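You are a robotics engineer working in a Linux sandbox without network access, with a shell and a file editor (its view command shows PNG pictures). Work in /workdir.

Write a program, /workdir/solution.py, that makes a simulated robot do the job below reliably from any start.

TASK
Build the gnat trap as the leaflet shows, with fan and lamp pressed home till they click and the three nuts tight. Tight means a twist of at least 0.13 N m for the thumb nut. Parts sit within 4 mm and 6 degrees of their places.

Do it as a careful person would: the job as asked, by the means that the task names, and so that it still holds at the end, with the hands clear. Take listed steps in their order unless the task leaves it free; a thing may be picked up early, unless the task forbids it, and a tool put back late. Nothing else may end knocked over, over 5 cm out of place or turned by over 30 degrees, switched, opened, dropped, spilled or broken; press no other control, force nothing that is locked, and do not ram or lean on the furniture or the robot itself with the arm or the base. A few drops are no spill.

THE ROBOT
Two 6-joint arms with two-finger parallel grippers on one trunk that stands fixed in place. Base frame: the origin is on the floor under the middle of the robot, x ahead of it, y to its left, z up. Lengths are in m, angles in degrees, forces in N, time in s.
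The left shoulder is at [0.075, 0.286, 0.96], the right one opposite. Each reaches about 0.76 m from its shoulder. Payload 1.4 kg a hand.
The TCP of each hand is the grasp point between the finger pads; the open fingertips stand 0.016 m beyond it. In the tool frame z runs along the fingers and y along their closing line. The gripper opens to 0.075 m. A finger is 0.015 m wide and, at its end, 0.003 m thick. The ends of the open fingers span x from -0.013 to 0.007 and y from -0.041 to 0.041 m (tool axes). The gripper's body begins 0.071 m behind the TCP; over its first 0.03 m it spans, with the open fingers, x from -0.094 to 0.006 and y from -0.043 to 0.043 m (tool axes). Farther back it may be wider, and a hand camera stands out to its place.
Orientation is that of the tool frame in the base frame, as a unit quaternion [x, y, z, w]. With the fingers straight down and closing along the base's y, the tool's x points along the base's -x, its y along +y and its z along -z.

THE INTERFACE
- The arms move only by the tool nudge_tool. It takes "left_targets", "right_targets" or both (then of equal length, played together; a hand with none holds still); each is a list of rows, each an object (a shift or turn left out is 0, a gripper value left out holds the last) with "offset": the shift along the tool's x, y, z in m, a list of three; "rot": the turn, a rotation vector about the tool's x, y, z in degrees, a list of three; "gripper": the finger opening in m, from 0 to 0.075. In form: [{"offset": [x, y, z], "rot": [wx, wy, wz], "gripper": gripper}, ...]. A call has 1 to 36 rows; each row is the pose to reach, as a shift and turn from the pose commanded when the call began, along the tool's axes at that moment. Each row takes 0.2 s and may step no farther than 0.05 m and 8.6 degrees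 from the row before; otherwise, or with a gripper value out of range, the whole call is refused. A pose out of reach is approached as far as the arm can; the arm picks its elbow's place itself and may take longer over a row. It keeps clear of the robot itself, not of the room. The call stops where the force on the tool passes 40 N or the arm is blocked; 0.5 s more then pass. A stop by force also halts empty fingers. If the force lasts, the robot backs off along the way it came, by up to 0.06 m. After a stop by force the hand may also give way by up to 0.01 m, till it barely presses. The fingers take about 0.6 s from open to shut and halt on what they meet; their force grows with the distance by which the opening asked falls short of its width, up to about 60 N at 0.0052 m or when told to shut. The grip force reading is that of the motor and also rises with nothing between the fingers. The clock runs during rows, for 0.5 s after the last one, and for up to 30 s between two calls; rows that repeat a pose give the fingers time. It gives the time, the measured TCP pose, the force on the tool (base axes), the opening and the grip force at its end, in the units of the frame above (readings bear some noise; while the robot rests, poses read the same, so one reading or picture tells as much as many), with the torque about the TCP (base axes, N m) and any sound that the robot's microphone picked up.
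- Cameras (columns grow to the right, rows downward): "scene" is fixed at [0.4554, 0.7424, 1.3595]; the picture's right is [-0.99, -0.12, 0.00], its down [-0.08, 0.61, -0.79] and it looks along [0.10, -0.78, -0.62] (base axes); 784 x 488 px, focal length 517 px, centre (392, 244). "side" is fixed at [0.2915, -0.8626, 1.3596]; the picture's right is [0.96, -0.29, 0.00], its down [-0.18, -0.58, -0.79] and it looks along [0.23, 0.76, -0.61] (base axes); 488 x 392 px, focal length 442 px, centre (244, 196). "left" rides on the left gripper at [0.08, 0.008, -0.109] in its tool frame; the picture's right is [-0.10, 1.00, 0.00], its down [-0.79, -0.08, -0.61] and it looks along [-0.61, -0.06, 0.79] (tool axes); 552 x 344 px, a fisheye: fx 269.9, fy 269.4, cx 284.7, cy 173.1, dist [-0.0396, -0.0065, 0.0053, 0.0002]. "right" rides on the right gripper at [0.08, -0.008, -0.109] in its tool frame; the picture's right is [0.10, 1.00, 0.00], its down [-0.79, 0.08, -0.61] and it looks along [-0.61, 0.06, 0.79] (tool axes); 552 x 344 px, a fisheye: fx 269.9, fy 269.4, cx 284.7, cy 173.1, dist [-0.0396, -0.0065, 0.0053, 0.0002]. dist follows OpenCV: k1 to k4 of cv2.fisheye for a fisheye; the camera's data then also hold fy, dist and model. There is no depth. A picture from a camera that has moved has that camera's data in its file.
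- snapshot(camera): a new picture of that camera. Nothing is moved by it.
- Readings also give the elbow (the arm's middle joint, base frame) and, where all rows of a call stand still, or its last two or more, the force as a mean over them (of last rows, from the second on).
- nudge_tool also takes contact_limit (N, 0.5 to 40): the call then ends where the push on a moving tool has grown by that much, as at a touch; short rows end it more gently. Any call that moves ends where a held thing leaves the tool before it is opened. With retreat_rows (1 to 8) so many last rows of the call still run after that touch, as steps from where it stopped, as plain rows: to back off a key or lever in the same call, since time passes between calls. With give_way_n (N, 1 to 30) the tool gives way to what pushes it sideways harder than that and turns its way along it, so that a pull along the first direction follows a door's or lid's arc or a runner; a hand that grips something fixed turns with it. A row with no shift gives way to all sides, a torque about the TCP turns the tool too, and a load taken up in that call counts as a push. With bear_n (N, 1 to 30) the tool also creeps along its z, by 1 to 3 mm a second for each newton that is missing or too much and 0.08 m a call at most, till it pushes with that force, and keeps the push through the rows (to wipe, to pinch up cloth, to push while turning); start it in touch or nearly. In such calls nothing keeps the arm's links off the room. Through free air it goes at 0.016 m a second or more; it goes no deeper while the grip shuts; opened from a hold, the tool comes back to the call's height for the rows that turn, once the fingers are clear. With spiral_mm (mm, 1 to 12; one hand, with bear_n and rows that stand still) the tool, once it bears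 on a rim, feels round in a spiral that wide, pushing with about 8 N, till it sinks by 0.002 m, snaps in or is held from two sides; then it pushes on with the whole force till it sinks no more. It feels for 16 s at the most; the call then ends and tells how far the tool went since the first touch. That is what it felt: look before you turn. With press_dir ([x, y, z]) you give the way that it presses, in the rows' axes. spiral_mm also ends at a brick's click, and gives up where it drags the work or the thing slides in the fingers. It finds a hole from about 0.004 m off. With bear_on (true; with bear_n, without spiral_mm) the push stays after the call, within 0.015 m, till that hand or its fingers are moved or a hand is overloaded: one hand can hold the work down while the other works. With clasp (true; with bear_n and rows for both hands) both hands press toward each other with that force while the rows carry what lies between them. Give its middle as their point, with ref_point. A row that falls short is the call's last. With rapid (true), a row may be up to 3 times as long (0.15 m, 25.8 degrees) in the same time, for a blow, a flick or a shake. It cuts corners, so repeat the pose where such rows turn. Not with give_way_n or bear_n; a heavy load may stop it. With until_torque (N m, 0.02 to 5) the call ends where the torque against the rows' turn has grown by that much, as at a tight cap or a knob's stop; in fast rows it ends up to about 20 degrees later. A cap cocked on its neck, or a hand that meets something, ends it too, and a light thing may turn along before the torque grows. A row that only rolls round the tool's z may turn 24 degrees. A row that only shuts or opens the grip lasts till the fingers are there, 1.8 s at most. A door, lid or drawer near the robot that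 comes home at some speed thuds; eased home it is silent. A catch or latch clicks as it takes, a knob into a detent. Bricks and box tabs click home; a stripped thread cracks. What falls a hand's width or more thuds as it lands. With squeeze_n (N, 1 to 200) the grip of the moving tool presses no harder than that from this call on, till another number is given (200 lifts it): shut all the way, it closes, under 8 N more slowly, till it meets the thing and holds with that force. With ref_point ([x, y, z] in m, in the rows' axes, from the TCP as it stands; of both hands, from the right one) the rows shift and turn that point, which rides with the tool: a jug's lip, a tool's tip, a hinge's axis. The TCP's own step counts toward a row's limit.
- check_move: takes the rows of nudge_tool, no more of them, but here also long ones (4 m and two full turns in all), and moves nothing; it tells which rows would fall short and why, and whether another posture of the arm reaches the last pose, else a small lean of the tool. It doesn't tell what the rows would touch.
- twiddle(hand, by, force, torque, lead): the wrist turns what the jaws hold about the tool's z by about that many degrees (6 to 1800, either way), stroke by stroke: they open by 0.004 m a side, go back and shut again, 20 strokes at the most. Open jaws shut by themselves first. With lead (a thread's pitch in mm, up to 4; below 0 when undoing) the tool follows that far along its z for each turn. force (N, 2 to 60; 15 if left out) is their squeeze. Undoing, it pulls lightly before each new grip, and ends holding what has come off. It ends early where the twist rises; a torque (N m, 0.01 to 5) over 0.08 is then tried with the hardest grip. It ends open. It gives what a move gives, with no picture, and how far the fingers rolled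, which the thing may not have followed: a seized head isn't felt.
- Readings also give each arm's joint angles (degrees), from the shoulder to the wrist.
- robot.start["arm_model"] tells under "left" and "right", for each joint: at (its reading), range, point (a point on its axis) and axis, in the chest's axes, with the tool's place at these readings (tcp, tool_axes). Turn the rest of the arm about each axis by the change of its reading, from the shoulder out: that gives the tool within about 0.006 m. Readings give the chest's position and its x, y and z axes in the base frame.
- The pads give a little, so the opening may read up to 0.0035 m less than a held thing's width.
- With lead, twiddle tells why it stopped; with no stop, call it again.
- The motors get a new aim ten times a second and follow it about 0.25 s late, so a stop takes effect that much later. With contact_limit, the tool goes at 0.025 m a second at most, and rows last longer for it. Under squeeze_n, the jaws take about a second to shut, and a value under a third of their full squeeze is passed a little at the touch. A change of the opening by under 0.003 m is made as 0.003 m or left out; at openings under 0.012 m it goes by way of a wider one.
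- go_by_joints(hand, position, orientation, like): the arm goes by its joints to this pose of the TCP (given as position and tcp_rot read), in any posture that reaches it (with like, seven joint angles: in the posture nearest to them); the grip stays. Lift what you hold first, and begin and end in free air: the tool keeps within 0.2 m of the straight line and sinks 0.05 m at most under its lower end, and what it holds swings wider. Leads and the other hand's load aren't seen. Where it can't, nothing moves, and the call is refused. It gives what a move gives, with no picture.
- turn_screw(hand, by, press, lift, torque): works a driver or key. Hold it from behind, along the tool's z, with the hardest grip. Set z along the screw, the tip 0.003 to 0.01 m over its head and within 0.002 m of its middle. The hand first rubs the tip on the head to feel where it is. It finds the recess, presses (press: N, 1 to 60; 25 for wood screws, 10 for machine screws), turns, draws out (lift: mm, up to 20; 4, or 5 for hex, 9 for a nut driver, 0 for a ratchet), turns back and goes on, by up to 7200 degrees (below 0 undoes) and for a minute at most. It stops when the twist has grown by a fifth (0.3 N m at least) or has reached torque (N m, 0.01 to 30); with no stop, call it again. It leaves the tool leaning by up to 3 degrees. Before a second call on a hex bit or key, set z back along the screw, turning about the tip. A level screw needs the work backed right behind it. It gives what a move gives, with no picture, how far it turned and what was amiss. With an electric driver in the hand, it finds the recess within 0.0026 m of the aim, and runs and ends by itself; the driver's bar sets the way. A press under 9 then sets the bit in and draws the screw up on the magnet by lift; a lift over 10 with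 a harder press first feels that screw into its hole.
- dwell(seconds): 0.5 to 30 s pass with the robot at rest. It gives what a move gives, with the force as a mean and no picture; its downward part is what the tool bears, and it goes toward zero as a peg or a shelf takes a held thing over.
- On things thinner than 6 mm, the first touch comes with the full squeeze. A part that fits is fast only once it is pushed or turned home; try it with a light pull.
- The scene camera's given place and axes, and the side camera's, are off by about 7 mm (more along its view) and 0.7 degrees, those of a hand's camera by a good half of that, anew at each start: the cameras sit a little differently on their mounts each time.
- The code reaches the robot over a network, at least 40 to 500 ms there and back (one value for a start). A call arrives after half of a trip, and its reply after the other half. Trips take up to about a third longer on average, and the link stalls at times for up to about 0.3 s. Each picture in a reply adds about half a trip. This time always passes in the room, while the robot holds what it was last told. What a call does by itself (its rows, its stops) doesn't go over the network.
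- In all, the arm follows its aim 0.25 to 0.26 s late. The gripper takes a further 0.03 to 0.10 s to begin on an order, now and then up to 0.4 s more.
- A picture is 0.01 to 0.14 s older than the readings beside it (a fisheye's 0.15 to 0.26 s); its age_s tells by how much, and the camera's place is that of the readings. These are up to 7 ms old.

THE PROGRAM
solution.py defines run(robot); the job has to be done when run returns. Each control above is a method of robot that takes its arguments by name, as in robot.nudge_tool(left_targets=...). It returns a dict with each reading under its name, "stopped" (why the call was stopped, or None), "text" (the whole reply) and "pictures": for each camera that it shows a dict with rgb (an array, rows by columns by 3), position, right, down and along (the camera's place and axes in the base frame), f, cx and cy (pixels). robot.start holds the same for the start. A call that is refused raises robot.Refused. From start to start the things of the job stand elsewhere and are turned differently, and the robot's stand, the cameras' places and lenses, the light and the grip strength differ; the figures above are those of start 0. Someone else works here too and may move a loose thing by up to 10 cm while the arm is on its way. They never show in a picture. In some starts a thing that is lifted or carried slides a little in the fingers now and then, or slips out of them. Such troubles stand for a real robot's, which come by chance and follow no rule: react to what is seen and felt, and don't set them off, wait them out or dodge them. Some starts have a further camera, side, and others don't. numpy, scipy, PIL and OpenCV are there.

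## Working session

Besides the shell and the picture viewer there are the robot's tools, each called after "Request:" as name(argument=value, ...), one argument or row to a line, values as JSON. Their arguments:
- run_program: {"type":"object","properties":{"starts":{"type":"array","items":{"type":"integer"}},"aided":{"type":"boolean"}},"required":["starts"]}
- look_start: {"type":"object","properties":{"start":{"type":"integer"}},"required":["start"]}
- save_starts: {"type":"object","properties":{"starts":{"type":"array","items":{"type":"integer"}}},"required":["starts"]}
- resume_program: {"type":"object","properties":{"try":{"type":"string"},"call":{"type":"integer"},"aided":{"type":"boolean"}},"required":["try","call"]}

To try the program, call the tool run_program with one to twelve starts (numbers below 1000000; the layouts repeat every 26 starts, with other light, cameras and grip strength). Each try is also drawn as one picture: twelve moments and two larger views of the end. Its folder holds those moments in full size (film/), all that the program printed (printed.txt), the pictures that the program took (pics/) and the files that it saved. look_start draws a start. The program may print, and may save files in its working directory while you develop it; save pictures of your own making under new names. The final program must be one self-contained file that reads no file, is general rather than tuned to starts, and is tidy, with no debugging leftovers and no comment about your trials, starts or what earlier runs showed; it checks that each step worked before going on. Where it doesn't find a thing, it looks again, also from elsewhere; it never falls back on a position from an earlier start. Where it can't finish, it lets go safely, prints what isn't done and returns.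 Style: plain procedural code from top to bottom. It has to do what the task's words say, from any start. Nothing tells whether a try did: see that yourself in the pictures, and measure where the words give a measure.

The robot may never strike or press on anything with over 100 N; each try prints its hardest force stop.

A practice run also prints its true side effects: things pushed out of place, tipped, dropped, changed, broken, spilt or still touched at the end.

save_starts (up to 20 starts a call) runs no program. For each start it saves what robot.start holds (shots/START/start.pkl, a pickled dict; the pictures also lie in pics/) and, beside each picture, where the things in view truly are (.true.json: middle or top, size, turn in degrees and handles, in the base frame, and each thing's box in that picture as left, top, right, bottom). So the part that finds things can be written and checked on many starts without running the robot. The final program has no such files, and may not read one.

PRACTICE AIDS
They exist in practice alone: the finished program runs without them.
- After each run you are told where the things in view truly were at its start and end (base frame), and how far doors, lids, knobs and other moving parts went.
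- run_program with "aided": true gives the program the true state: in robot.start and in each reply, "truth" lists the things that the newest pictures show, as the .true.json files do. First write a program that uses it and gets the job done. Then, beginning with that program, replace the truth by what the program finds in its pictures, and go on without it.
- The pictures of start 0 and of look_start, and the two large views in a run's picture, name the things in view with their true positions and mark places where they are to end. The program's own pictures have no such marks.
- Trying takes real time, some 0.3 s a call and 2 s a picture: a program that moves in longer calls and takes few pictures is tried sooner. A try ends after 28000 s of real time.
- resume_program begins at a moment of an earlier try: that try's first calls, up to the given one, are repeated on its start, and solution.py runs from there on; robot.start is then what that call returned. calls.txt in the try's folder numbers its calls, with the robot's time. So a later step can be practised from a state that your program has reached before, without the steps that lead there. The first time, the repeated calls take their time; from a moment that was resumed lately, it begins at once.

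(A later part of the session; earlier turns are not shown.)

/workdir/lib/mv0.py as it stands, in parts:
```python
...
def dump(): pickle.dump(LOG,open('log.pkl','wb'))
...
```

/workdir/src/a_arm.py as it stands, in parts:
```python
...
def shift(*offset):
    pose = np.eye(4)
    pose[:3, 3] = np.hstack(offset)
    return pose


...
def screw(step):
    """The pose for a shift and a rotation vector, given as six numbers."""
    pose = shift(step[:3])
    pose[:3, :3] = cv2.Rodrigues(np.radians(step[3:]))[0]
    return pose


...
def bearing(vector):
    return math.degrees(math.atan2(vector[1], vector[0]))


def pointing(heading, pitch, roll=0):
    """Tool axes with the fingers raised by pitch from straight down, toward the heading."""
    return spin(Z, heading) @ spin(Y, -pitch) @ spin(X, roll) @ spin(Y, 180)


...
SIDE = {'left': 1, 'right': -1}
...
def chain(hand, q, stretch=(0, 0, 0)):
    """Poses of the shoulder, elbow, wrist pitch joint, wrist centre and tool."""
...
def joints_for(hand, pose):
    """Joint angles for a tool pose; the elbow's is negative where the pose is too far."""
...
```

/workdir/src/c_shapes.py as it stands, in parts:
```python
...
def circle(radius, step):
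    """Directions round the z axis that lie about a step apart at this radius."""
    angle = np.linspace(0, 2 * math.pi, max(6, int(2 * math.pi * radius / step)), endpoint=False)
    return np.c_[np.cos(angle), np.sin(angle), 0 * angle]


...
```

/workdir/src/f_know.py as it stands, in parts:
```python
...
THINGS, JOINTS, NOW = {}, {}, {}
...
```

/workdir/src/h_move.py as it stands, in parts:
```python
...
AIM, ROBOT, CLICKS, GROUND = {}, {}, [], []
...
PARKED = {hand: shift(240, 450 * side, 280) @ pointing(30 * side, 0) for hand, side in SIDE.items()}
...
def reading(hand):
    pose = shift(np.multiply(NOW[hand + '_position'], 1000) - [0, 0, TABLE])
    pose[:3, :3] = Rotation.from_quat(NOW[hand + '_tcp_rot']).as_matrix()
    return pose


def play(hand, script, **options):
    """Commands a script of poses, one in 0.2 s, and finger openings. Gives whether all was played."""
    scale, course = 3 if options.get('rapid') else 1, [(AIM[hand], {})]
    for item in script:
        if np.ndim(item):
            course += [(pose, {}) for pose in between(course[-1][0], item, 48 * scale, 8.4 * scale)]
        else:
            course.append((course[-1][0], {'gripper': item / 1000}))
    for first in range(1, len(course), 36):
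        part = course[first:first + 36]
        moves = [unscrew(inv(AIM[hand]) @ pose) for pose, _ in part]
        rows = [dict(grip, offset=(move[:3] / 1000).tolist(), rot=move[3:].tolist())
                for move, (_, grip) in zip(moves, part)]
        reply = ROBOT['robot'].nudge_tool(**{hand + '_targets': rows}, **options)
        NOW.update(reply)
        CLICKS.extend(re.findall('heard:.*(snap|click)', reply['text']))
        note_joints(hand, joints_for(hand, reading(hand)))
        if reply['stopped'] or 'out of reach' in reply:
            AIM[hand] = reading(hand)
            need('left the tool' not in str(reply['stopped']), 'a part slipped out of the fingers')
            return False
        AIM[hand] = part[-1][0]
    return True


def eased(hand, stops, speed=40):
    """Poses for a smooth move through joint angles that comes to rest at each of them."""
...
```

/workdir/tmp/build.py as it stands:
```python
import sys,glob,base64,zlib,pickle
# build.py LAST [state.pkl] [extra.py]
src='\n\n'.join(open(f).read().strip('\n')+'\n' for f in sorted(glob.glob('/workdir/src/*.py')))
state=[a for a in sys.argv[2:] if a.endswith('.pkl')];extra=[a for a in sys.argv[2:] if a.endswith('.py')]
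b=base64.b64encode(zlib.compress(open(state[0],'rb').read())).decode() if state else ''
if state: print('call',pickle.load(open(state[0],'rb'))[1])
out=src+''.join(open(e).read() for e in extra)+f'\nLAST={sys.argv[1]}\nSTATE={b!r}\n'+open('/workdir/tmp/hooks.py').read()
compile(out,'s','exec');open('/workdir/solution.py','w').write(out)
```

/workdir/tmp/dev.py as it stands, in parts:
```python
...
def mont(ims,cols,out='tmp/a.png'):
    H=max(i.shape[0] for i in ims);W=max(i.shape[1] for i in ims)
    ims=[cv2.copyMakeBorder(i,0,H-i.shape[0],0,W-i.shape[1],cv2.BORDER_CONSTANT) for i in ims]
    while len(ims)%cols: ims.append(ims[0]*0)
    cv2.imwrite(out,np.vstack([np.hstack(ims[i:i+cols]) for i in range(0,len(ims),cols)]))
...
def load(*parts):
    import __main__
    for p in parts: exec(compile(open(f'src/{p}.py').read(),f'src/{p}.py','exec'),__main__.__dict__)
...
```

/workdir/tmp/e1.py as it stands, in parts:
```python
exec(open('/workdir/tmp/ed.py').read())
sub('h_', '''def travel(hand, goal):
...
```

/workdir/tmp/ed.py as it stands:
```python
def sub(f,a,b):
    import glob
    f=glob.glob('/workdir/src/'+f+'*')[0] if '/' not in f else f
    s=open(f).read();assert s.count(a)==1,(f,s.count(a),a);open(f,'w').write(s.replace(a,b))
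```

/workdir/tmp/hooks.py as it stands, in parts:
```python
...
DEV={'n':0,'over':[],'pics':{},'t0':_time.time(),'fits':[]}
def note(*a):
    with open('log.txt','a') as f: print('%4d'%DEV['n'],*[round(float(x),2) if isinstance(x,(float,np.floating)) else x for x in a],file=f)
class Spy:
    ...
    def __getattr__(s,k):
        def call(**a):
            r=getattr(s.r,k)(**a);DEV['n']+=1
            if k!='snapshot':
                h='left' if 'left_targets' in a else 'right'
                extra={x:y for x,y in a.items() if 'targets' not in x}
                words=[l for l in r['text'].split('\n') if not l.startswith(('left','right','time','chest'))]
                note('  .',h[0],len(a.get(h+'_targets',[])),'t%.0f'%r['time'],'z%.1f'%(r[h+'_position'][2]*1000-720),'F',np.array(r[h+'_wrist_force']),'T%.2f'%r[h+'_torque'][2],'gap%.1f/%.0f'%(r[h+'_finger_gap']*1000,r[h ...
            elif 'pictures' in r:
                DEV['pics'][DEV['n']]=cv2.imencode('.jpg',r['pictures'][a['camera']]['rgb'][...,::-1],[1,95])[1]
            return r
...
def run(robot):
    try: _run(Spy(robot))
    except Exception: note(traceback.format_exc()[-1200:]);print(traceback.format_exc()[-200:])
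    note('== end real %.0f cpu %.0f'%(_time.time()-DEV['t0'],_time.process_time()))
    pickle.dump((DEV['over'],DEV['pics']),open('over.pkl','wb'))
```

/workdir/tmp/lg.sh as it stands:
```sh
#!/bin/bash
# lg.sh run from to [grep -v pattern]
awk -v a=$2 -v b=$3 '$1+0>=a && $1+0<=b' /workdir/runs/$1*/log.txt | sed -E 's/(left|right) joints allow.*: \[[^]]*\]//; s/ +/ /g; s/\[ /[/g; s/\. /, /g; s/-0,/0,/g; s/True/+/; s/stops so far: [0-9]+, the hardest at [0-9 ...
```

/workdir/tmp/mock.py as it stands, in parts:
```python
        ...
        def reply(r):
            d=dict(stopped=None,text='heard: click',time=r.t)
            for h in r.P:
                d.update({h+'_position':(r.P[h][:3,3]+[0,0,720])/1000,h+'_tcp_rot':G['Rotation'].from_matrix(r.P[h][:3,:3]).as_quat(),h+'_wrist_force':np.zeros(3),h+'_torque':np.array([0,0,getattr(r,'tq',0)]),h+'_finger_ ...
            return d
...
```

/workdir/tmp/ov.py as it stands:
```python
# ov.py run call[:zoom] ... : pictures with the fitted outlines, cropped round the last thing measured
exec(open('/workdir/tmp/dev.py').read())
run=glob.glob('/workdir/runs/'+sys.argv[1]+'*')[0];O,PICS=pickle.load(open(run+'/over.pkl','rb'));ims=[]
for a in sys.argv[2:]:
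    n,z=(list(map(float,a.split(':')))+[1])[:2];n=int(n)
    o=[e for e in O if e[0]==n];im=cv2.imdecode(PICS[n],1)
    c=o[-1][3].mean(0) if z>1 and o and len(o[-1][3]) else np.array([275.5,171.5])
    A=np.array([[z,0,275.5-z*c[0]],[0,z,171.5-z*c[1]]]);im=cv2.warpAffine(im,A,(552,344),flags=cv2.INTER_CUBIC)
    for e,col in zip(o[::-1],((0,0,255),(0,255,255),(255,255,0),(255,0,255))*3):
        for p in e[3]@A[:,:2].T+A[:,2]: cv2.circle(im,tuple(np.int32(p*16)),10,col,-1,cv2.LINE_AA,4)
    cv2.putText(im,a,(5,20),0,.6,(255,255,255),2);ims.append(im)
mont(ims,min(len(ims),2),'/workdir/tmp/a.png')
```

View /workdir/tmp/a.png

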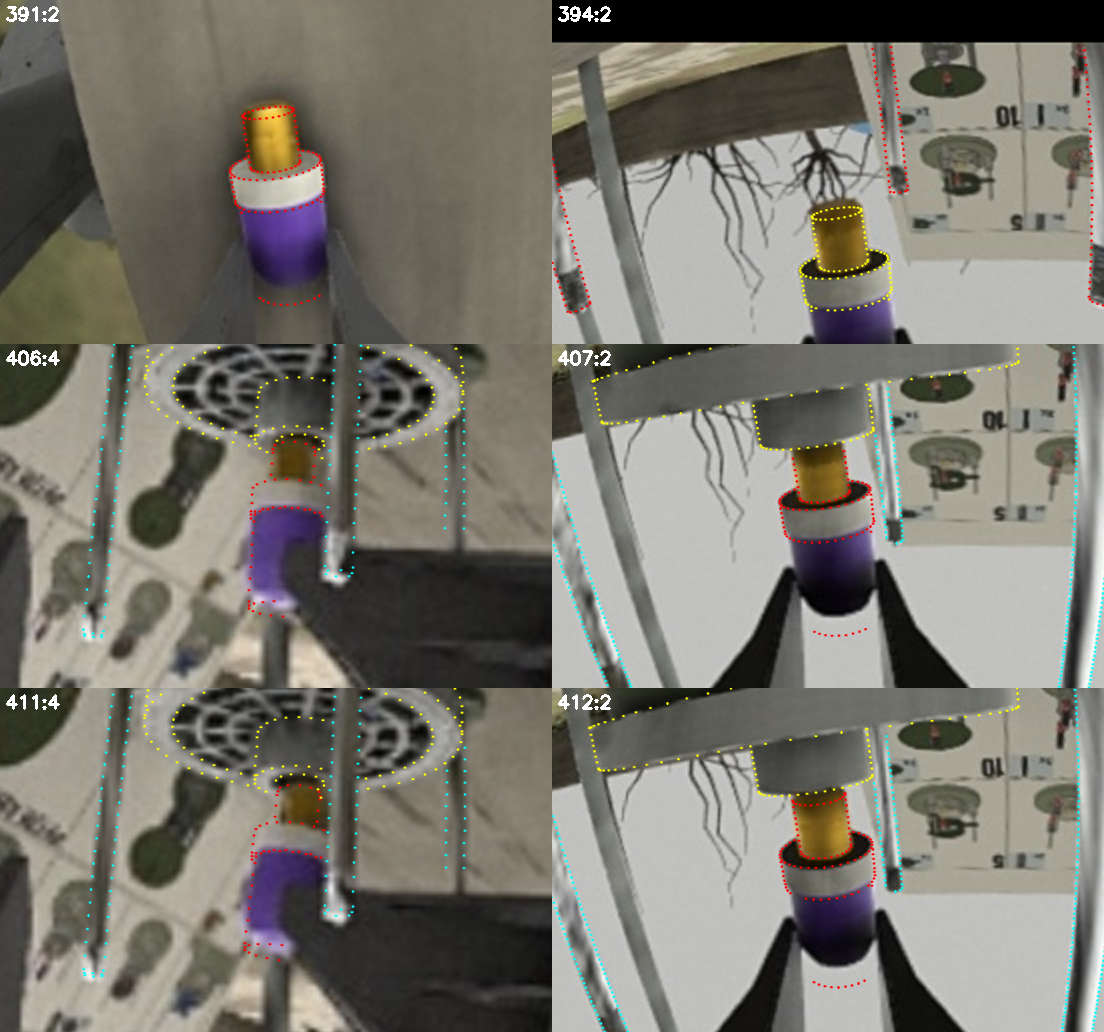

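```bash
cd /workdir && W=170 tmp/lg.sh 023_start29 855 882 'find' | cut -c1-150;  W=150 tmp/lg.sh 023_start29 917 930 'find' | cut -c1-120; W=150 tmp/lg.sh 023_start29 972 983 'find' | cut -c1-120;W=190 tmp/lg.sh 023_start29 1024 1040 'find' | cut -c1-190; python3 tmp/ov.py 023_start29 867 869 871 920 925 978
```

```text
 855 see l base + 0.59 105 [-0.1 0.2 0.4 0, 0, -0.1] chi 1
 855 see l roof + 0.76 129 [1.1 -0.3 1.1 1, 0.1 0, ] chi 9
 856 see r base None 0.00 0 [0, 0, 0, 0, 0, 0.] chi 0
 856 see r roof + 0.55 159 [-0.2 -0.1 -0.6 -0.2 -0.2 0.3] chi 6
 856 miss [-0.6 0.4 -1.2 1, 0.5 0.3]
 857 r 2 t1801 z215.5 F [8.1 1.3 0.6] T-0.03 gap23.9/27 
 858 r 7 t1803 z203.3 F [2, 0.4 5.7] T-0.02 gap23.9/28 
 858 down 0.0 [0.9 1, 1.3 0.3 -0.2 -0.2]
 859 r 2 t1804 z201.8 F [-0.2 0.4 1, ] T-0.01 gap28.9/0 
 860 r 6 t1806 z250.0 F [-5.2 -1.2 -1, ] T0.00 gap28.9/0 
 861 see l base + 0.72 123 [2.1 -1.4 0.1 0, 0, -0.2] chi 7
 861 see l roof + 0.79 130 [0.1 -1, 1.7 0.1 0.1 0, ] chi 1
 862 see r base + 0.81 26 [-1, 2.3 0.3 0.1 0, -0.1] chi 3
 862 see r roof + 0.69 147 [-0.4 1, -0.6 0.2 0, 1.1] chi 10
 862 seen + [-0.2 -0.1 1.4 0.4 0.2 1.1]
 863 r 19 t1812 z286.8 F [1.6 -1.2 1.1] T-0.02 gap28.9/0 
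 864 l 26 t1818 z285.2 F [1, 0.5 0.1] T0.01 gap74.9/0 
 864 == step 15 a nut real 2318 cpu 366
 864 plan nut 7 right 35 2.0
 865 r 2 t1824 z287.1 F [1.1 -0.7 0.8] T0.00 gap35.9/0 
 866 r 19 t1828 z83.9 F [0.5 -0.1 0, ] T0.02 gap35.9/0 
 867 see r nut7 + 0.84 61 [-2.1 0.6 -0.3 0, 0.1 0, ] chi 1
 868 r 21 t1832 z62.0 F [1.5 -2.1 -0.6] T0.00 gap35.9/0 
 869 see r nut7 + 0.87 70 [0, -0.2 0.4 -0.1 0, 0, ] chi 0
 870 r 17 t1837 z26.4 F [0.2 0.3 0.7] T-0.04 gap35.9/0 
 871 see r nut7 + 0.95 77 [-0.3 -0.1 0.3 0, 0, 0, ] chi 0
 872 r 17 t1841 z26.8 F [1.3 -1.5 -1.7] T0.00 gap35.9/0 
 873 r 2 t1844 z26.9 F [0, -0.4 -0.5] T-0.02 gap0.0/12 30 
 873 TROUBLE the fingers missed the nut 1351
 874 r 2 t1845 z26.9 F [-0.3 0.2 -0.3] T0.01 gap10.0/0 
 875 r 8 t1847 z57.6 F [0.6 0.3 -1.8] T0.00 gap10.0/0 
 876 r 11 t1850 z247.6 F [2.2 -3.1 0.4] T-0.01 gap10.0/0 
 877 l 2 t1851 z284.9 F [0.8 1.1 -0.2] T-0.02 gap74.9/0 
 878 l 4 t1852 z280.0 F [1, 1.4 0.8] T-0.02 gap74.9/0 
 879 r 4 t1854 z246.0 F [1.8 -3.1 1, ] T0.02 gap75.0/0 
 880 l 9 t1856 z242.0 F [-1.5 0.1 -0.9] T-0.02 gap74.9/0 
 882 l 11 t1859 z250.4 F [-2.3 -0.9 -0.3] T-0.01 gap74.9/0 
 917 r 17 t1923 z165.4 F [-5.8 6.9 -1.9] T0.06 gap75.0/0 
 917 survey missing []
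 917 == step 15 a nut real 2454 cpu 405
 917 plan nut 5 right 35 1.9
 918 r 2 t1956 z165.8 F [-2.3 4.6 -2, ] T0.02 gap36.0/0 
 919 r 12 t1957 z165.0 F [-5, 5, -2.6] T0.00 gap36.0/0 
 920 r 35 t1965 z84.8 F [1.2 -1, -1.8] T0.03 gap36.0/0 
 921 see r nut5 + 0.70 43 [6.3 -6.3 0.1 -0.1 -0.1 0, ] chi 3
 922 r 21 t1970 z75.9 F [0.9 -1.1 -1.8] T0.00 gap36.0/0 
 923 see r nut5 + 0.94 70 [-3.6 1.2 -3.3 0.2 0.4 0, ] chi 4
 924 r 8 t1973 z38.6 F [-1.1 -0.5 1.5] T0.05 gap36.0/0 
 925 see r nut5 + 0.89 54 [-3.5 1.2 -3.2 0.3 0.6 0, ] chi 7
 926 r 4 t1974 z36.5 F [-1.1 0.8 1.1] T0.02 gap36.0/0 
 927 r 2 t1977 z36.0 F [-0.6 0.6 0.6] T-0.02 gap0.0/11 30 
 927 TROUBLE the fingers missed the nut 1351
 928 r 2 t1978 z36.0 F [-0.5 -0.6 0.1] T0.00 gap10.0/0 
 929 r 4 t1980 z67.9 F [0.1 0.1 -1.2] T-0.01 gap10.0/0 
 930 r 12 t1983 z281.0 F [-0.5 -0.7 -1, ] T0.03 gap10.0/0 
 972 r 2 t2097 z288.5 F [0.3 0.9 0.3] T-0.01 gap36.0/0 
 973 r 19 t2101 z87.4 F [-0.3 1.3 1.3] T0.00 gap36.0/0 
 974 see r nut5 + 0.87 53 [-1.1 1.9 -0.4 0, 0.1 0, ] chi 0
 975 r 21 t2107 z73.9 F [1.2 -1.9 -1, ] T0.02 gap36.0/0 
 976 see r nut5 + 0.89 70 [-0.5 -0.4 0.5 0, -0.1 0, ] chi 0
 977 r 8 t2109 z36.8 F [-0.7 0.5 1, ] T0.01 gap36.0/0 
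 978 see r nut5 + 0.97 58 [-0.7 0.2 0.5 0, 0, 0, ] chi 0
 979 r 4 t2111 z37.1 F [0.2 -1.4 0.2] T-0.01 gap36.0/0 
 980 r 2 t2113 z37.2 F [-0.5 0.5 -0.1] T-0.02 gap0.0/8 30 
 980 TROUBLE the fingers missed the nut 1351
 981 r 2 t2115 z37.2 F [0.1 0.4 0.3] T0.04 gap10.0/0 
 982 r 5 t2116 z80.0 F [-0.2 0.1 0.1] T-0.04 gap10.0/0 
 983 r 12 t2120 z289.8 F [-0.2 0.2 -1, ] T0.00 gap10.0/0 
1024 r 18 t2197 z234.2 F [-2, 0.6 0.3] T0.02 gap75.0/0 
1024 survey missing []
1024 == step 15 a nut real 2746 cpu 459
1024 plan nut 4 right 35 1.7
1025 r 2 t2215 z234.0 F [-2.6 -0.3 -1.6] T0.00 gap36.1/0 
1026 r 8 t2217 z221.3 F [-1, -0.2 -0.3] T-0.03 gap36.1/0 
1027 r 30 t2224 z32.0 F [-0.2 -0.4 0.9] T0.03 gap36.1/0 
1028 see r nut4 None 0.00 0 [0, 0, 0, 0, 0, 0.] chi 0
1029 r 7 t2226 z29.2 F [0.3 -1.5 4.2] T0.02 gap36.1/0 the right forearm leant on something, up to 48 N  stopped in row 6 (right hand): the arm was blocked (forearm on something outside); the
1029 TROUBLE the hand met something 1028
1030 r 2 t2228 z31.4 F [-1, -1.4 0.1] T0.02 gap46.1/0 the right forearm leant on something, up to 23 N hardest press of base, trunk or arm so far: 40 N 
1031 r 16 t2229 z33.5 F [-5.6 -0.7 1, ] T0.02 gap46.1/0 the right forearm leant on something, up to 47 N hardest press of base, trunk or arm so far: 46 N  stopped in row 4 (right hand): the 
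1031 TROUBLE the hand met something 1028
1032 r 2 t2231 z34.9 F [-2.9 -0.7 1, ] T0.03 gap56.1/0 the right forearm leant on something, up to 30 N hardest press of base, trunk or arm so far: 46 N 
1033 r 20 t2234 z35.6 F [-0.6 -1, 0.2] T0.01 gap56.1/0 the right forearm leant on something, up to 17 N hardest press of base, trunk or arm so far: 46 N  stopped in row 8 (right hand): the a
1033 TROUBLE the hand met something 1028
1034 r 2 t2235 z37.0 F [-2.1 -0.1 0.3] T0.00 gap66.1/0 hardest press of base, trunk or arm so far: 46 N 
1035 r 7 t2237 z58.4 F [0.1 -1.7 -1.3] T0.00 gap66.1/0 the right forearm leant on something, up to 7 N hardest press of base, trunk or arm so far: 46 N 
1036 r 21 t2242 z281.9 F [0.8 0.3 -1.4] T0.01 gap66.1/0 hardest press of base, trunk or arm so far: 46 N 
1037 l 2 t2243 z280.3 F [0.4 -1.3 -0.4] T0.00 gap74.9/0 hardest press of base, trunk or arm so far: 46 N 
1037 == end real 2889 cpu 465Traceback (most recent call last):
  File "/workdir/tmp/ov.py", line 6, in <module>
    o=[e for e in O if e[0]==n];im=cv2.imdecode(PICS[n],1)
                                                ~~~~^^^
KeyError: 920
```

View /workdir/runs/023_start29/film.png

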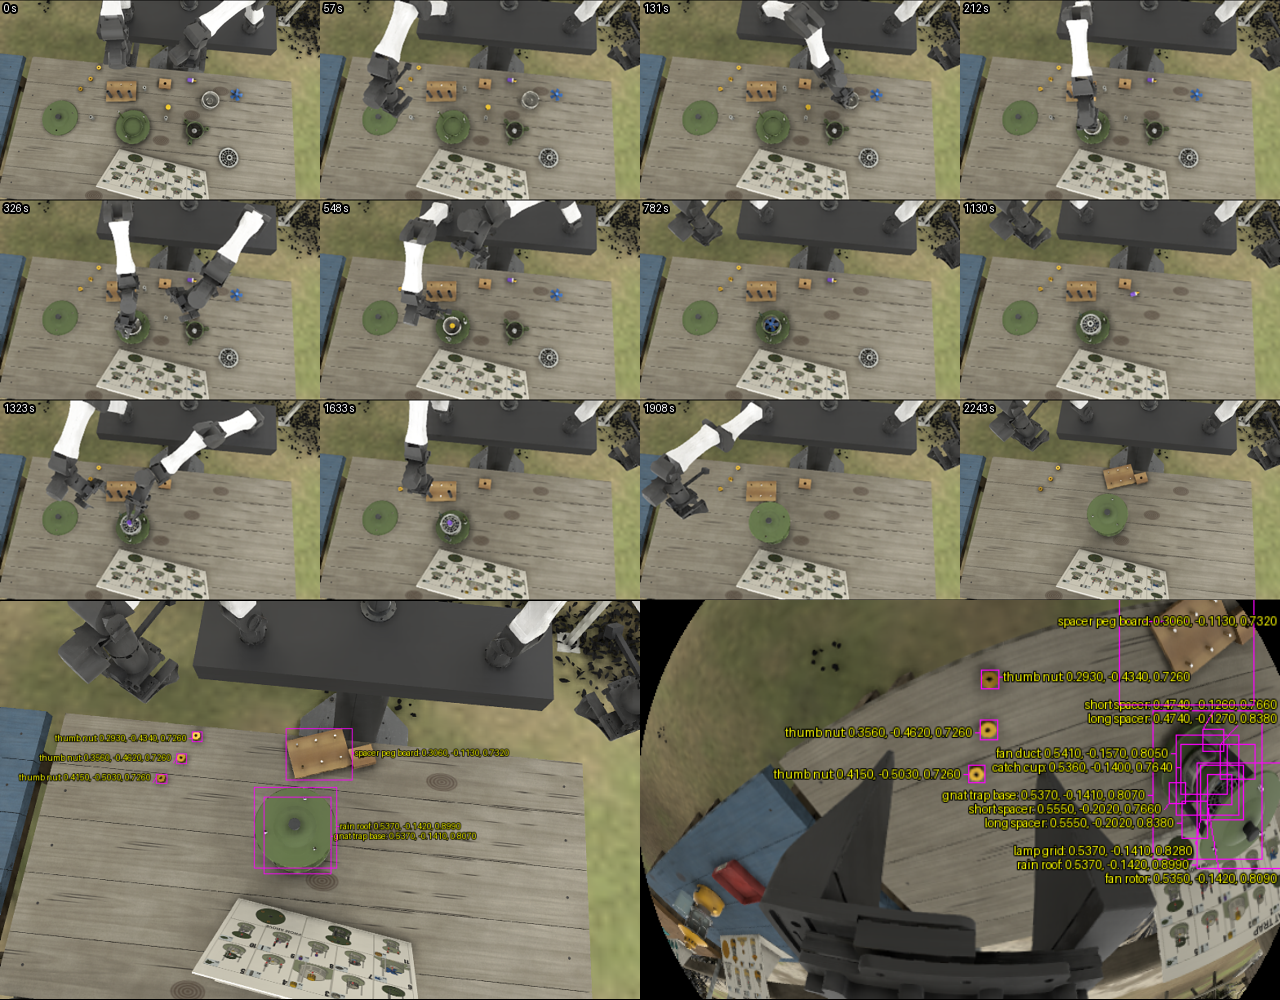

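View /workdir/tmp/a.png

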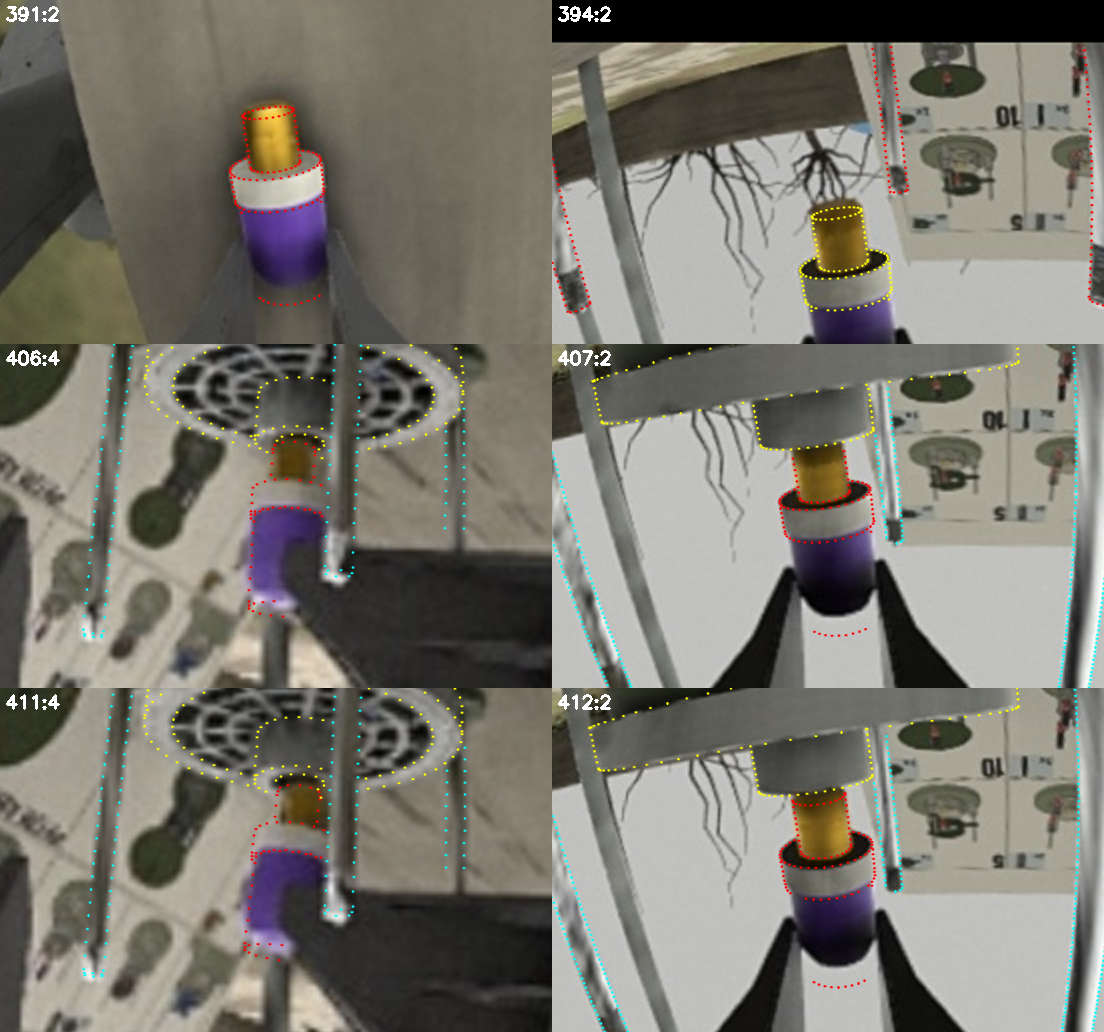

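```bash
cd /workdir && cat > tmp/hp.py <<'EOF'
exec(open('/workdir/tmp/dev.py').read());load('a_arm','b_cal')
np.set_printoptions(precision=0,suppress=True)
run=glob.glob('/workdir/runs/'+sys.argv[1]+'*')[0];O,PICS=pickle.load(open(run+'/over.pkl','rb'))
for n in map(int,sys.argv[2:]):
    for e in O:
        if e[0]==n:
            H=e[6];z=H[:3,2];print(n,e[1],e[2],e[5][:3,3],'spin %.0f'%bearing(e[5][:3,0]),'hand',H[:3,3],'pitch %.0f head %.0f'%(math.degrees(math.acos(-z[2])),bearing(z-H[:3,0])),'roll %.2f'%H[2,1],joints_for(e[1],H))
EOF
python3 tmp/hp.py 023_start29 867 869 871 921 923 925 974 976 978 1028; python3 tmp/hp.py 023_start30 221 275 278 280 332; python3 tmp/ov.py 023_start29 867 869 871 923 925 978; ls runs/023_start29 | head -60 | tr '\n' ' '
```

```text
867 right nut 7 [ 276. -433.   -0.] spin 0 hand [ 263. -445.   81.] pitch 14 head -121 roll -0.02 [-53.  20. 131.  36.  78.  66.]
869 right nut 7 [ 276. -433.   -0.] spin 0 hand [ 259. -428.   55.] pitch 20 head -52 roll 0.19 [-40.   7. 153.   1.  85.  21.]
871 right nut 7 [ 276. -433.   -0.] spin 0 hand [ 264. -421.   19.] pitch 22 head -53 roll 0.20 [-37.  17. 156. -14.  86.  24.]
921 right nut 5 [ 349. -466.   -0.] spin 0 hand [ 331. -453.   85.] pitch 18 head -120 roll -0.03 [-45.  30. 114.  43.  74.  70.]
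923 right nut 5 [ 349. -466.   -0.] spin 0 hand [ 340. -444.   69.] pitch 34 head -26 roll 0.05 [-29.  11. 147. -12.  86.  -0.]
925 right nut 5 [ 349. -466.   -0.] spin 0 hand [ 342. -444.   31.] pitch 35 head -26 roll 0.04 [-29.  22. 149. -26.  87.  -1.]
974 right nut 5 [ 341. -465.    0.] spin 0 hand [ 330. -459.   86.] pitch 17 head -119 roll -0.03 [-46.  31. 113.  44.  74.  69.]
976 right nut 5 [ 341. -465.    0.] spin 0 hand [ 329. -442.   66.] pitch 33 head -27 roll 0.05 [-30.  11. 149. -12.  86.  -1.]
978 right nut 5 [ 341. -465.    0.] spin 0 hand [ 334. -449.   28.] pitch 35 head -27 roll 0.03 [-30.  22. 150. -27.  87.  -1.]
1028 right nut 4 [ 400. -510.    0.] spin 0 hand [ 421. -344.   31.] pitch 22 head -106 roll -0.16 [-20.  54.  86.  56.  76.  66.]
221 left duct [681. 154.  -1.] spin 4 hand [656. 123.  32.] pitch 58 head -40 roll 0.00 [ 11.  64.  78. -16.  66. -17.]
275 left duct [674. 158.  -1.] spin 111 hand [618. 151.  42.] pitch 27 head -36 roll -0.04 [ 13.  70.  45.  40.  78. -19.]
278 left duct [674. 159.  -1.] spin 112 hand [621.  80.  38.] pitch 56 head -59 roll -0.08 [ 13.  65.  69.   3.  50. -28.]
280 left duct [674. 159.  -1.] spin 112 hand [626.  65.  22.] pitch 59 head -56 roll -0.15 [ 13.  69.  68.  -5.  49. -21.]
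332 left duct [680. 153.  -2.] spin 111 hand [648. 127.  28.] pitch 58 head -55 roll 0.01 [  8.  67.  71.  -6.  52. -30.]
cal1024.pkl cal40.pkl cal535.pkl cal600.pkl cal702.pkl cal917.pkl cal971.pkl calls.txt film film.png log.txt over.pkl pics printed.txt solution.py state0.pkl state1.pkl state10.pkl state11.pkl state12.pkl state13.pkl state14.pkl state15.pkl state2.pkl state3.pkl state4.pkl state5.pkl state6.pkl state7.pkl state8.pkl state9.pkl 
```

View /workdir/tmp/a.png

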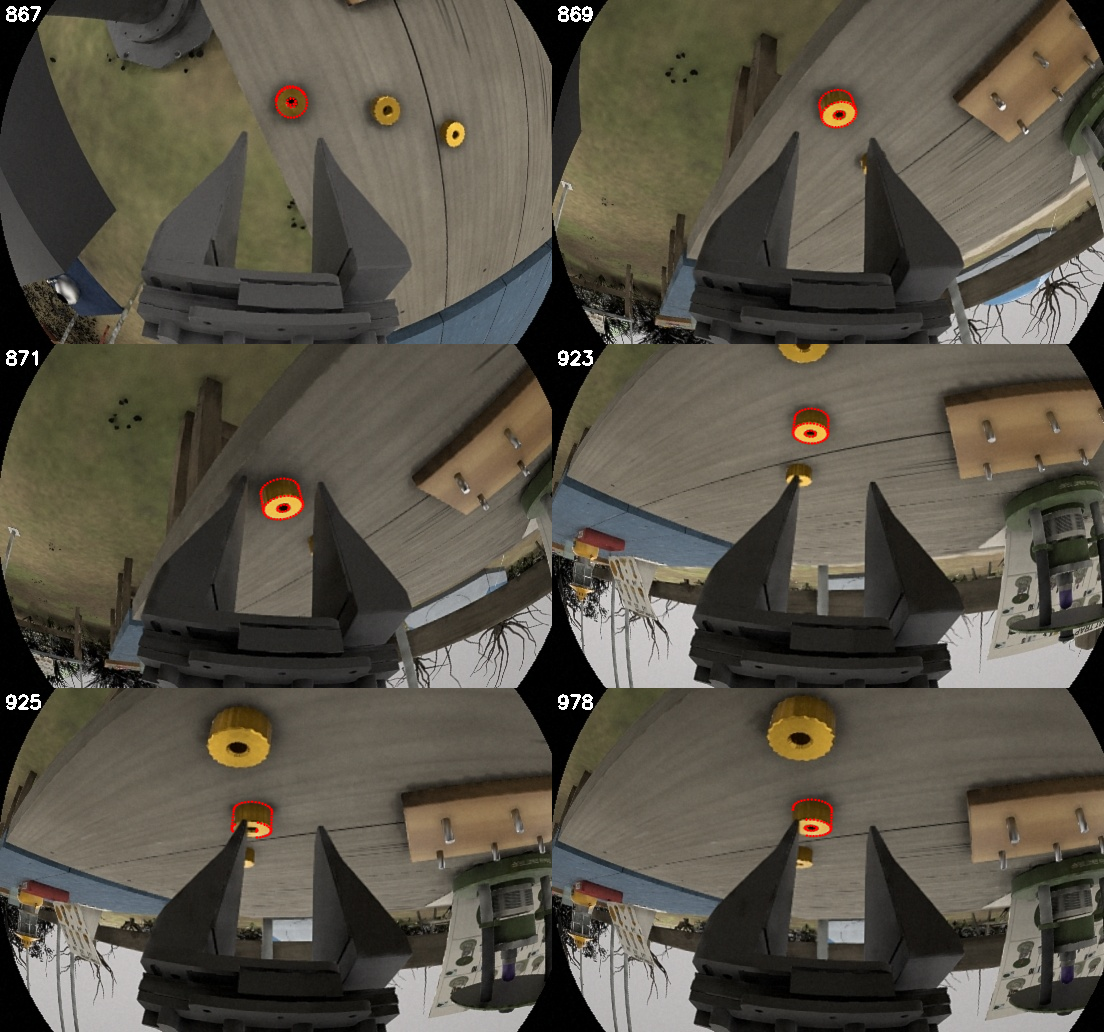

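```bash
cd /workdir && awk '$1>=864 && $1<=880' runs/023_start29/log.txt | grep ' \. ' | cut -c1-330; awk '$1>=273 && $1<=279' runs/023_start30/log.txt | grep ' \. ' | cut -c1-330; grep -h "joints allow" runs/*/log.txt | head -5 | cut -c1-400; grep -h -i "reach" runs/023*/log.txt | head -5 | cut -c1-400; grep -rh -i "out of reach" runs/*/printed.txt runs/*/log.txt | head -3 | cut -c1-500
```

```text
 864   . l 26 t1818 z285.2 F [1.  0.5 0.1] T0.01 gap74.9/0 stops so far: 1, the hardest at 40 N
 865   . r 2 t1824 z287.1 F [ 1.1 -0.7  0.8] T0.00 gap35.9/0 stops so far: 1, the hardest at 40 N
 866   . r 19 t1828 z83.9 F [ 0.5 -0.1  0. ] T0.02 gap35.9/0 stops so far: 1, the hardest at 40 N
 868   . r 21 t1832 z62.0 F [ 1.5 -2.1 -0.6] T0.00 gap35.9/0 stops so far: 1, the hardest at 40 N
 870   . r 17 t1837 z26.4 F [0.2 0.3 0.7] T-0.04 gap35.9/0 stops so far: 1, the hardest at 40 N
 872   . r 17 t1841 z26.8 F [ 1.3 -1.5 -1.7] T0.00 gap35.9/0 stops so far: 1, the hardest at 40 N
 873   . r 2 t1844 z26.9 F [ 0.  -0.4 -0.5] T-0.02 gap0.0/12 30 stops so far: 1, the hardest at 40 N
 874   . r 2 t1845 z26.9 F [-0.3  0.2 -0.3] T0.01 gap10.0/0 stops so far: 1, the hardest at 40 N
 875   . r 8 t1847 z57.6 F [ 0.6  0.3 -1.8] T0.00 gap10.0/0 stops so far: 1, the hardest at 40 N
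 876   . r 11 t1850 z247.6 F [ 2.2 -3.1  0.4] T-0.01 gap10.0/0 stops so far: 1, the hardest at 40 N
 877   . l 2 t1851 z284.9 F [ 0.8  1.1 -0.2] T-0.02 gap74.9/0 stops so far: 1, the hardest at 40 N
 878   . l 4 t1852 z280.0 F [1.  1.4 0.8] T-0.02 gap74.9/0 stops so far: 1, the hardest at 40 N
 879   . r 4 t1854 z246.0 F [ 1.8 -3.1  1. ] T0.02 gap75.0/0 stops so far: 1, the hardest at 40 N
 880   . l 9 t1856 z242.0 F [-1.5  0.1 -0.9] T-0.02 gap74.9/0 stops so far: 1, the hardest at 40 N
 273   . l 2 t760 z270.0 F [-0.3  0.5  0.2] T0.01 gap16.7/0 
 274   . l 23 t765 z41.1 F [-8.6  3.1  5.4] T0.01 gap16.7/0 
 276   . l 6 t768 z35.7 F [-5.8  0.6  0.3] T0.03 gap16.7/0 
 277   . l 12 t771 z34.8 F [-1.3  0.2  1.3] T0.05 gap16.7/0 
 279   . l 10 t774 z13.2 F [ -1.2 -10.3  22.2] T1.09 gap16.7/0 
   1   . l 19 t4 z278.8 F [ 0.6 -0.5 -0.2] T0.00 gap75.0/0  left joints allow a turn about the tool's z of: [110.0, -130.0]
   2   . r 11 t8 z280.4 F [-0.9  0.8 -0.5] T-0.03 gap75.0/0  right joints allow a turn about the tool's z of: [130.0, -110.0]
   3   . l 6 t10 z241.1 F [-1.  -0.3  0.3] T-0.02 gap75.0/0  left joints allow a turn about the tool's z of: [100.0, -140.0]
   5   . l 12 t14 z240.8 F [-2.4 -0.8 -1.4] T0.02 gap75.0/0  left joints allow a turn about the tool's z of: [50.0, -190.0]
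   7   . l 15 t18 z239.4 F [-1.4 -0.8 -1.9] T-0.03 gap75.0/0  left joints allow a turn about the tool's z of: [120.0, -110.0]
left hand out of reach, approached as far as the arm can: row 4 (row 4: joint 4 at its end (1 is at the shoulder); short by 0.011 m and 0.0 degrees)
dict_keys(['stopped', 'text', 'time', 'left_position', 'left_tcp_rot', 'left_wrist_force', 'left_torque', 'left_finger_gap', 'left_finger_force', 'left_joint angles', 'left_elbow', 'left hand out of reach, approached as far as the arm can', 'right_position', 'right_tcp_rot', 'right_wrist_force', 'right_torque', 'right_finger_gap', 'right_finger_force', 'right_joint angles', 'right_elbow', "left joints allow a turn about the tool's z of", 'chest position', 'chest axes', 'truth', 'pictures']) dict
left hand out of reach, approached as far as the arm can: row 1 (row 1: joint 4 at its end (1 is at the shoulder); short by 0.02 m and 1.0 degrees)
```

```bash
cd /workdir && cat > tmp/e2.py <<'EOF'
exec(open('/workdir/tmp/ed.py').read())
sub('h_', "'out of reach' in reply:", "'out of reach' in reply['text']:")
sub('/workdir/tmp/hooks.py', "if not l.startswith(('left','right','time','chest'))]", "if not l.startswith(('left_','right_','time','chest','left joints','right joints','stops so far','hardest press'))]\n                DEV.setdefault('moves',[]).append((DEV['n'],h,AIM[h],a,{x:y for x,y in r.items() if x.startswith(h+'_')}))")
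sub('/workdir/tmp/hooks.py', "    pickle.dump((DEV['over'],DEV['pics']),open('over.pkl','wb'))", "    pickle.dump((DEV['over'],DEV['pics']),open('over.pkl','wb'));pickle.dump(DEV.get('moves'),open('moves.pkl','wb'))")
EOF
python3 tmp/e2.py; cat > tmp/x_fric.py <<'EOF'

def run(robot):
    ROBOT['robot'] = robot
    NOW.update(robot.start)
    for hand in SIDE:
        AIM[hand], JOINTS[hand] = reading(hand), joints_for(hand, reading(hand))
    def go(hand, pose):
        poses = eased(hand, [joints_for(hand, AIM[hand]), joints_for(hand, pose)])
        play(hand, poses + poses[-1:])
    for hand in SIDE: go(hand, PARKED[hand])
    rng=np.random.default_rng(1)
    for hand,side in SIDE.items():
        for pose in (shift(600,100*side,270)@pointing(-25*side,80),shift(520,20*side,260)@pointing(-30*side,30)):
            go(hand,pose);q0=joints_for(hand,pose);note('posture',q0)
            def to(d,n=2): play(hand,[chain(hand,q0+d)[-1]]*n)
            for d in [*np.arange(0,1.01,.125),*np.arange(1,-1.01,-.125),*np.arange(-1,0.01,.125)]: to(d*np.ones(6))
            d=np.zeros(6)
            for i in range(30):
                new=rng.normal(size=6)*rng.choice([.3,1,2]);n=rng.choice([1,3,6])
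                play(hand,[chain(hand,q0+d+(new-d)*(k+1)/n)[-1] for k in [*range(n),n-1]]);d=new
                if i%10==0: to(d,5)
        go(hand,PARKED[hand])
EOF
python3 tmp/build.py 99 tmp/x_fric.py
```

```text
(no output)
```

Request:
run_program(
  starts=[26,29,30],
  aided=true,
)

```text
start 26: the program ran to its end; ended at 483 s after 280 calls; force stops 0; side effects: none; picture: runs/024_start26/film.png
truly, at the start (base frame, m): gnat trap base middle [0.59, -0.06, 0.807], turned -90.0 degrees; catch cup middle [0.46, 0.103, 0.74], turned 2.0 degrees; scent lure middle [0.392, 0.234, 0.732], turned -13.0 degrees; fan duct middle [0.708, 0.113, 0.737], turned 91.0 degrees; lamp grid middle [0.548, 0.333, 0.732], turned -15.0 degrees; rain roof middle [0.649, -0.264, 0.736], turned -104.0 degrees; short spacer middle [0.495, -0.413, 0.742], turned 0.0 degrees; long spacer middle [0.475, -0.193, 0.774], turned -85.0 degrees; short spacer middle [0.579, -0.531, 0.742], turned -17.0 degrees; long spacer middle [0.48, -0.243, 0.774], turned -85.0 degrees; short spacer middle [0.483, -0.49, 0.742], turned 88.0 degrees; long spacer middle [0.484, -0.293, 0.774], turned -85.0 degrees; fan rotor middle [0.546, 0.203, 0.73], turned 84.0 degrees; violet lamp middle [0.388, -0.017, 0.731], turned -166.0 degrees; thumb nut middle [0.426, -0.111, 0.726], turned -22.0 degrees; thumb nut middle [0.66, -0.452, 0.726], turned 13.0 degrees
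truly, at the end (base frame, m): gnat trap base middle [0.59, -0.06, 0.807], turned -90.0 degrees; catch cup middle [0.46, 0.103, 0.74], turned 2.0 degrees; scent lure middle [0.392, 0.234, 0.732], turned -13.0 degrees; fan duct middle [0.708, 0.113, 0.737], turned 91.0 degrees; lamp grid middle [0.548, 0.333, 0.732], turned -15.0 degrees; rain roof middle [0.649, -0.264, 0.736], turned -104.0 degrees; short spacer middle [0.495, -0.413, 0.742], turned 0.0 degrees; long spacer middle [0.475, -0.193, 0.774], turned -85.0 degrees; short spacer middle [0.579, -0.531, 0.742], turned -17.0 degrees; long spacer middle [0.48, -0.243, 0.774], turned -85.0 degrees; short spacer middle [0.483, -0.49, 0.742], turned 88.0 degrees; long spacer middle [0.484, -0.293, 0.774], turned -85.0 degrees; fan rotor middle [0.546, 0.203, 0.73], turned 84.0 degrees; violet lamp middle [0.388, -0.017, 0.731], turned -166.0 degrees; thumb nut middle [0.426, -0.111, 0.726], turned -22.0 degrees; thumb nut middle [0.66, -0.452, 0.726], turned 13.0 degrees

start 29: the program ran to its end; ended at 407 s after 280 calls; force stops 0; side effects: none; picture: runs/024_start29/film.png
truly, at the start (base frame, m): gnat trap base middle [0.58, -0.214, 0.807], turned -95.0 degrees; catch cup middle [0.411, 0.151, 0.74], turned 50.0 degrees; scent lure middle [0.466, -0.054, 0.732], turned 179.0 degrees; fan duct middle [0.584, 0.08, 0.737], turned -106.0 degrees; lamp grid middle [0.679, 0.254, 0.732], turned -89.0 degrees; rain roof middle [0.569, -0.578, 0.736], turned 146.0 degrees; short spacer middle [0.557, -0.417, 0.742], turned 100.0 degrees; long spacer middle [0.429, -0.244, 0.774], turned -84.0 degrees; short spacer middle [0.524, -0.06, 0.742], turned 129.0 degrees; long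 spacer middle [0.434, -0.293, 0.774], turned -84.0 degrees; short spacer middle [0.384, -0.179, 0.742], turned -41.0 degrees; long spacer middle [0.439, -0.343, 0.774], turned -84.0 degrees; fan rotor middle [0.364, 0.284, 0.73], turned -56.0 degrees; violet lamp middle [0.311, 0.054, 0.731], turned -174.0 degrees; thumb nut middle [0.356, -0.462, 0.726], turned 49.0 degrees; thumb nut middle [0.291, -0.43, 0.726], turned -76.0 degrees
truly, at the end (base frame, m): gnat trap base middle [0.58, -0.214, 0.807], turned -95.0 degrees; catch cup middle [0.411, 0.151, 0.74], turned 50.0 degrees; scent lure middle [0.466, -0.054, 0.732], turned 179.0 degrees; fan duct middle [0.584, 0.08, 0.737], turned -106.0 degrees; lamp grid middle [0.679, 0.254, 0.732], turned -89.0 degrees; rain roof middle [0.569, -0.578, 0.736], turned 146.0 degrees; short spacer middle [0.557, -0.417, 0.742], turned 100.0 degrees; long spacer middle [0.429, -0.244, 0.774], turned -84.0 degrees; short spacer middle [0.524, -0.06, 0.742], turned 129.0 degrees; long spacer middle [0.434, -0.293, 0.774], turned -84.0 degrees; short spacer middle [0.384, -0.179, 0.742], turned -41.0 degrees; long spacer middle [0.439, -0.343, 0.774], turned -84.0 degrees; fan rotor middle [0.364, 0.284, 0.73], turned -56.0 degrees; violet lamp middle [0.311, 0.054, 0.731], turned -174.0 degrees; thumb nut middle [0.356, -0.462, 0.726], turned 49.0 degrees; thumb nut middle [0.291, -0.43, 0.726], turned -76.0 degrees

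start 30: the program ran to its end; ended at 441 s after 280 calls; force stops 0; side effects: none; picture: runs/024_start30/film.png
truly, at the start (base frame, m): gnat trap base middle [0.54, -0.01, 0.807], turned -90.0 degrees; catch cup middle [0.36, 0.161, 0.74], turned -80.0 degrees; scent lure middle [0.423, -0.091, 0.732], turned 71.0 degrees; fan duct middle [0.667, 0.179, 0.737], turned 36.0 degrees; lamp grid middle [0.558, 0.412, 0.732], turned 160.0 degrees; rain roof middle [0.648, -0.283, 0.736], turned -177.0 degrees; short spacer middle [0.566, -0.152, 0.742], turned -52.0 degrees; long spacer middle [0.474, -0.155, 0.774], turned -84.0 degrees; short spacer middle [0.393, -0.35, 0.742], turned -144.0 degrees; long spacer middle [0.48, -0.205, 0.774], turned -84.0 degrees; short spacer middle [0.448, -0.439, 0.742], turned 122.0 degrees; long spacer middle [0.485, -0.254, 0.774], turned -84.0 degrees; fan rotor middle [0.386, 0.326, 0.73], turned -44.0 degrees; violet lamp middle [0.331, 0.013, 0.731], turned -160.0 degrees; thumb nut middle [0.578, -0.469, 0.726], turned 163.0 degrees; thumb nut middle [0.474, -0.358, 0.726], turned -27.0 degrees
truly, at the end (base frame, m): gnat trap base middle [0.54, -0.01, 0.807], turned -90.0 degrees; catch cup middle [0.36, 0.161, 0.74], turned -80.0 degrees; scent lure middle [0.423, -0.091, 0.732], turned 71.0 degrees; fan duct middle [0.667, 0.179, 0.737], turned 36.0 degrees; lamp grid middle [0.558, 0.412, 0.732], turned 160.0 degrees; rain roof middle [0.648, -0.283, 0.736], turned -177.0 degrees; short spacer middle [0.566, -0.152, 0.742], turned -52.0 degrees; long spacer middle [0.474, -0.155, 0.774], turned -84.0 degrees; short spacer middle [0.393, -0.35, 0.742], turned -144.0 degrees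; long spacer middle [0.48, -0.205, 0.774], turned -84.0 degrees; short spacer middle [0.448, -0.439, 0.742], turned 122.0 degrees; long spacer middle [0.485, -0.254, 0.774], turned -84.0 degrees; fan rotor middle [0.386, 0.326, 0.73], turned -44.0 degrees; violet lamp middle [0.331, 0.013, 0.731], turned -160.0 degrees; thumb nut middle [0.578, -0.469, 0.726], turned 163.0 degrees; thumb nut middle [0.474, -0.358, 0.726], turned -27.0 degrees
```

```bash
cd /workdir && cat > tmp/fr.py <<'EOF'
exec(open('/workdir/tmp/dev.py').read());load('a_arm')
def moves(run):
    M=pickle.load(open(glob.glob('/workdir/runs/'+run+'*/moves.pkl')[0],'rb'));out=[]
    for n,h,A,a,r in M:
        rows=a[h+'_targets'];Q=[joints_for(h,A)]+[joints_for(h,A@screw(np.r_[np.multiply(w['offset'],1000),w['rot']])) for w in rows]
        P=shift(np.multiply(r[h+'_position'],1000)-[0,0,720]);P[:3,:3]=Rotation.from_quat(r[h+'_tcp_rot']).as_matrix()
        out.append((n,h,np.array(Q),joints_for(h,P),r,a))
    return out
def plot(series,size=(200,330)):
    im=np.full((*size,3),255,np.uint8);cv2.line(im,(0,size[0]//2),(size[1],size[0]//2),(200,200,200));cv2.line(im,(size[1]//2,0),(size[1]//2,size[0]),(200,200,200))
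    for v in(-.25,.25): cv2.line(im,(0,int(size[0]/2-v*150)),(size[1],int(size[0]/2-v*150)),(230,230,230))
    for x,y,col,line in series:
        p=np.int32(np.c_[size[1]/2+x*150,size[0]/2-y*150])
        if line: cv2.polylines(im,[p],False,col,1,cv2.LINE_AA)
        for q in p: cv2.circle(im,tuple(map(int,q)),2,col,-1)
    return im
if __name__=='__main__' and sys.argv[1:]:
  ims=[]
  for s in(26,29,30):
    M=moves(f'024_start{s}');big=[i for i,m in enumerate(M) if len(m[2])>8]
    starts=[i for i in big if i+1<len(M) and len(M[i+1][2])==3]
    for j in range(6):
        ser=[]
        for i,col in zip(starts,((255,0,0),(0,160,0),(0,0,255),(200,0,200))):
            seg=M[i+1:i+36];x=np.array([m[2][-1][j]-M[i][2][-1][j] for m in seg]);y=np.array([m[3][j]-m[2][-1][j] for m in seg]);ser.append((x,y,col,True))
        ims.append(plot(ser))
  mont([ims[k*6+j] for j in range(6) for k in range(3)],3,'/workdir/tmp/a.png')
EOF
python3 tmp/fr.py 1
```

```text
(no output)
```

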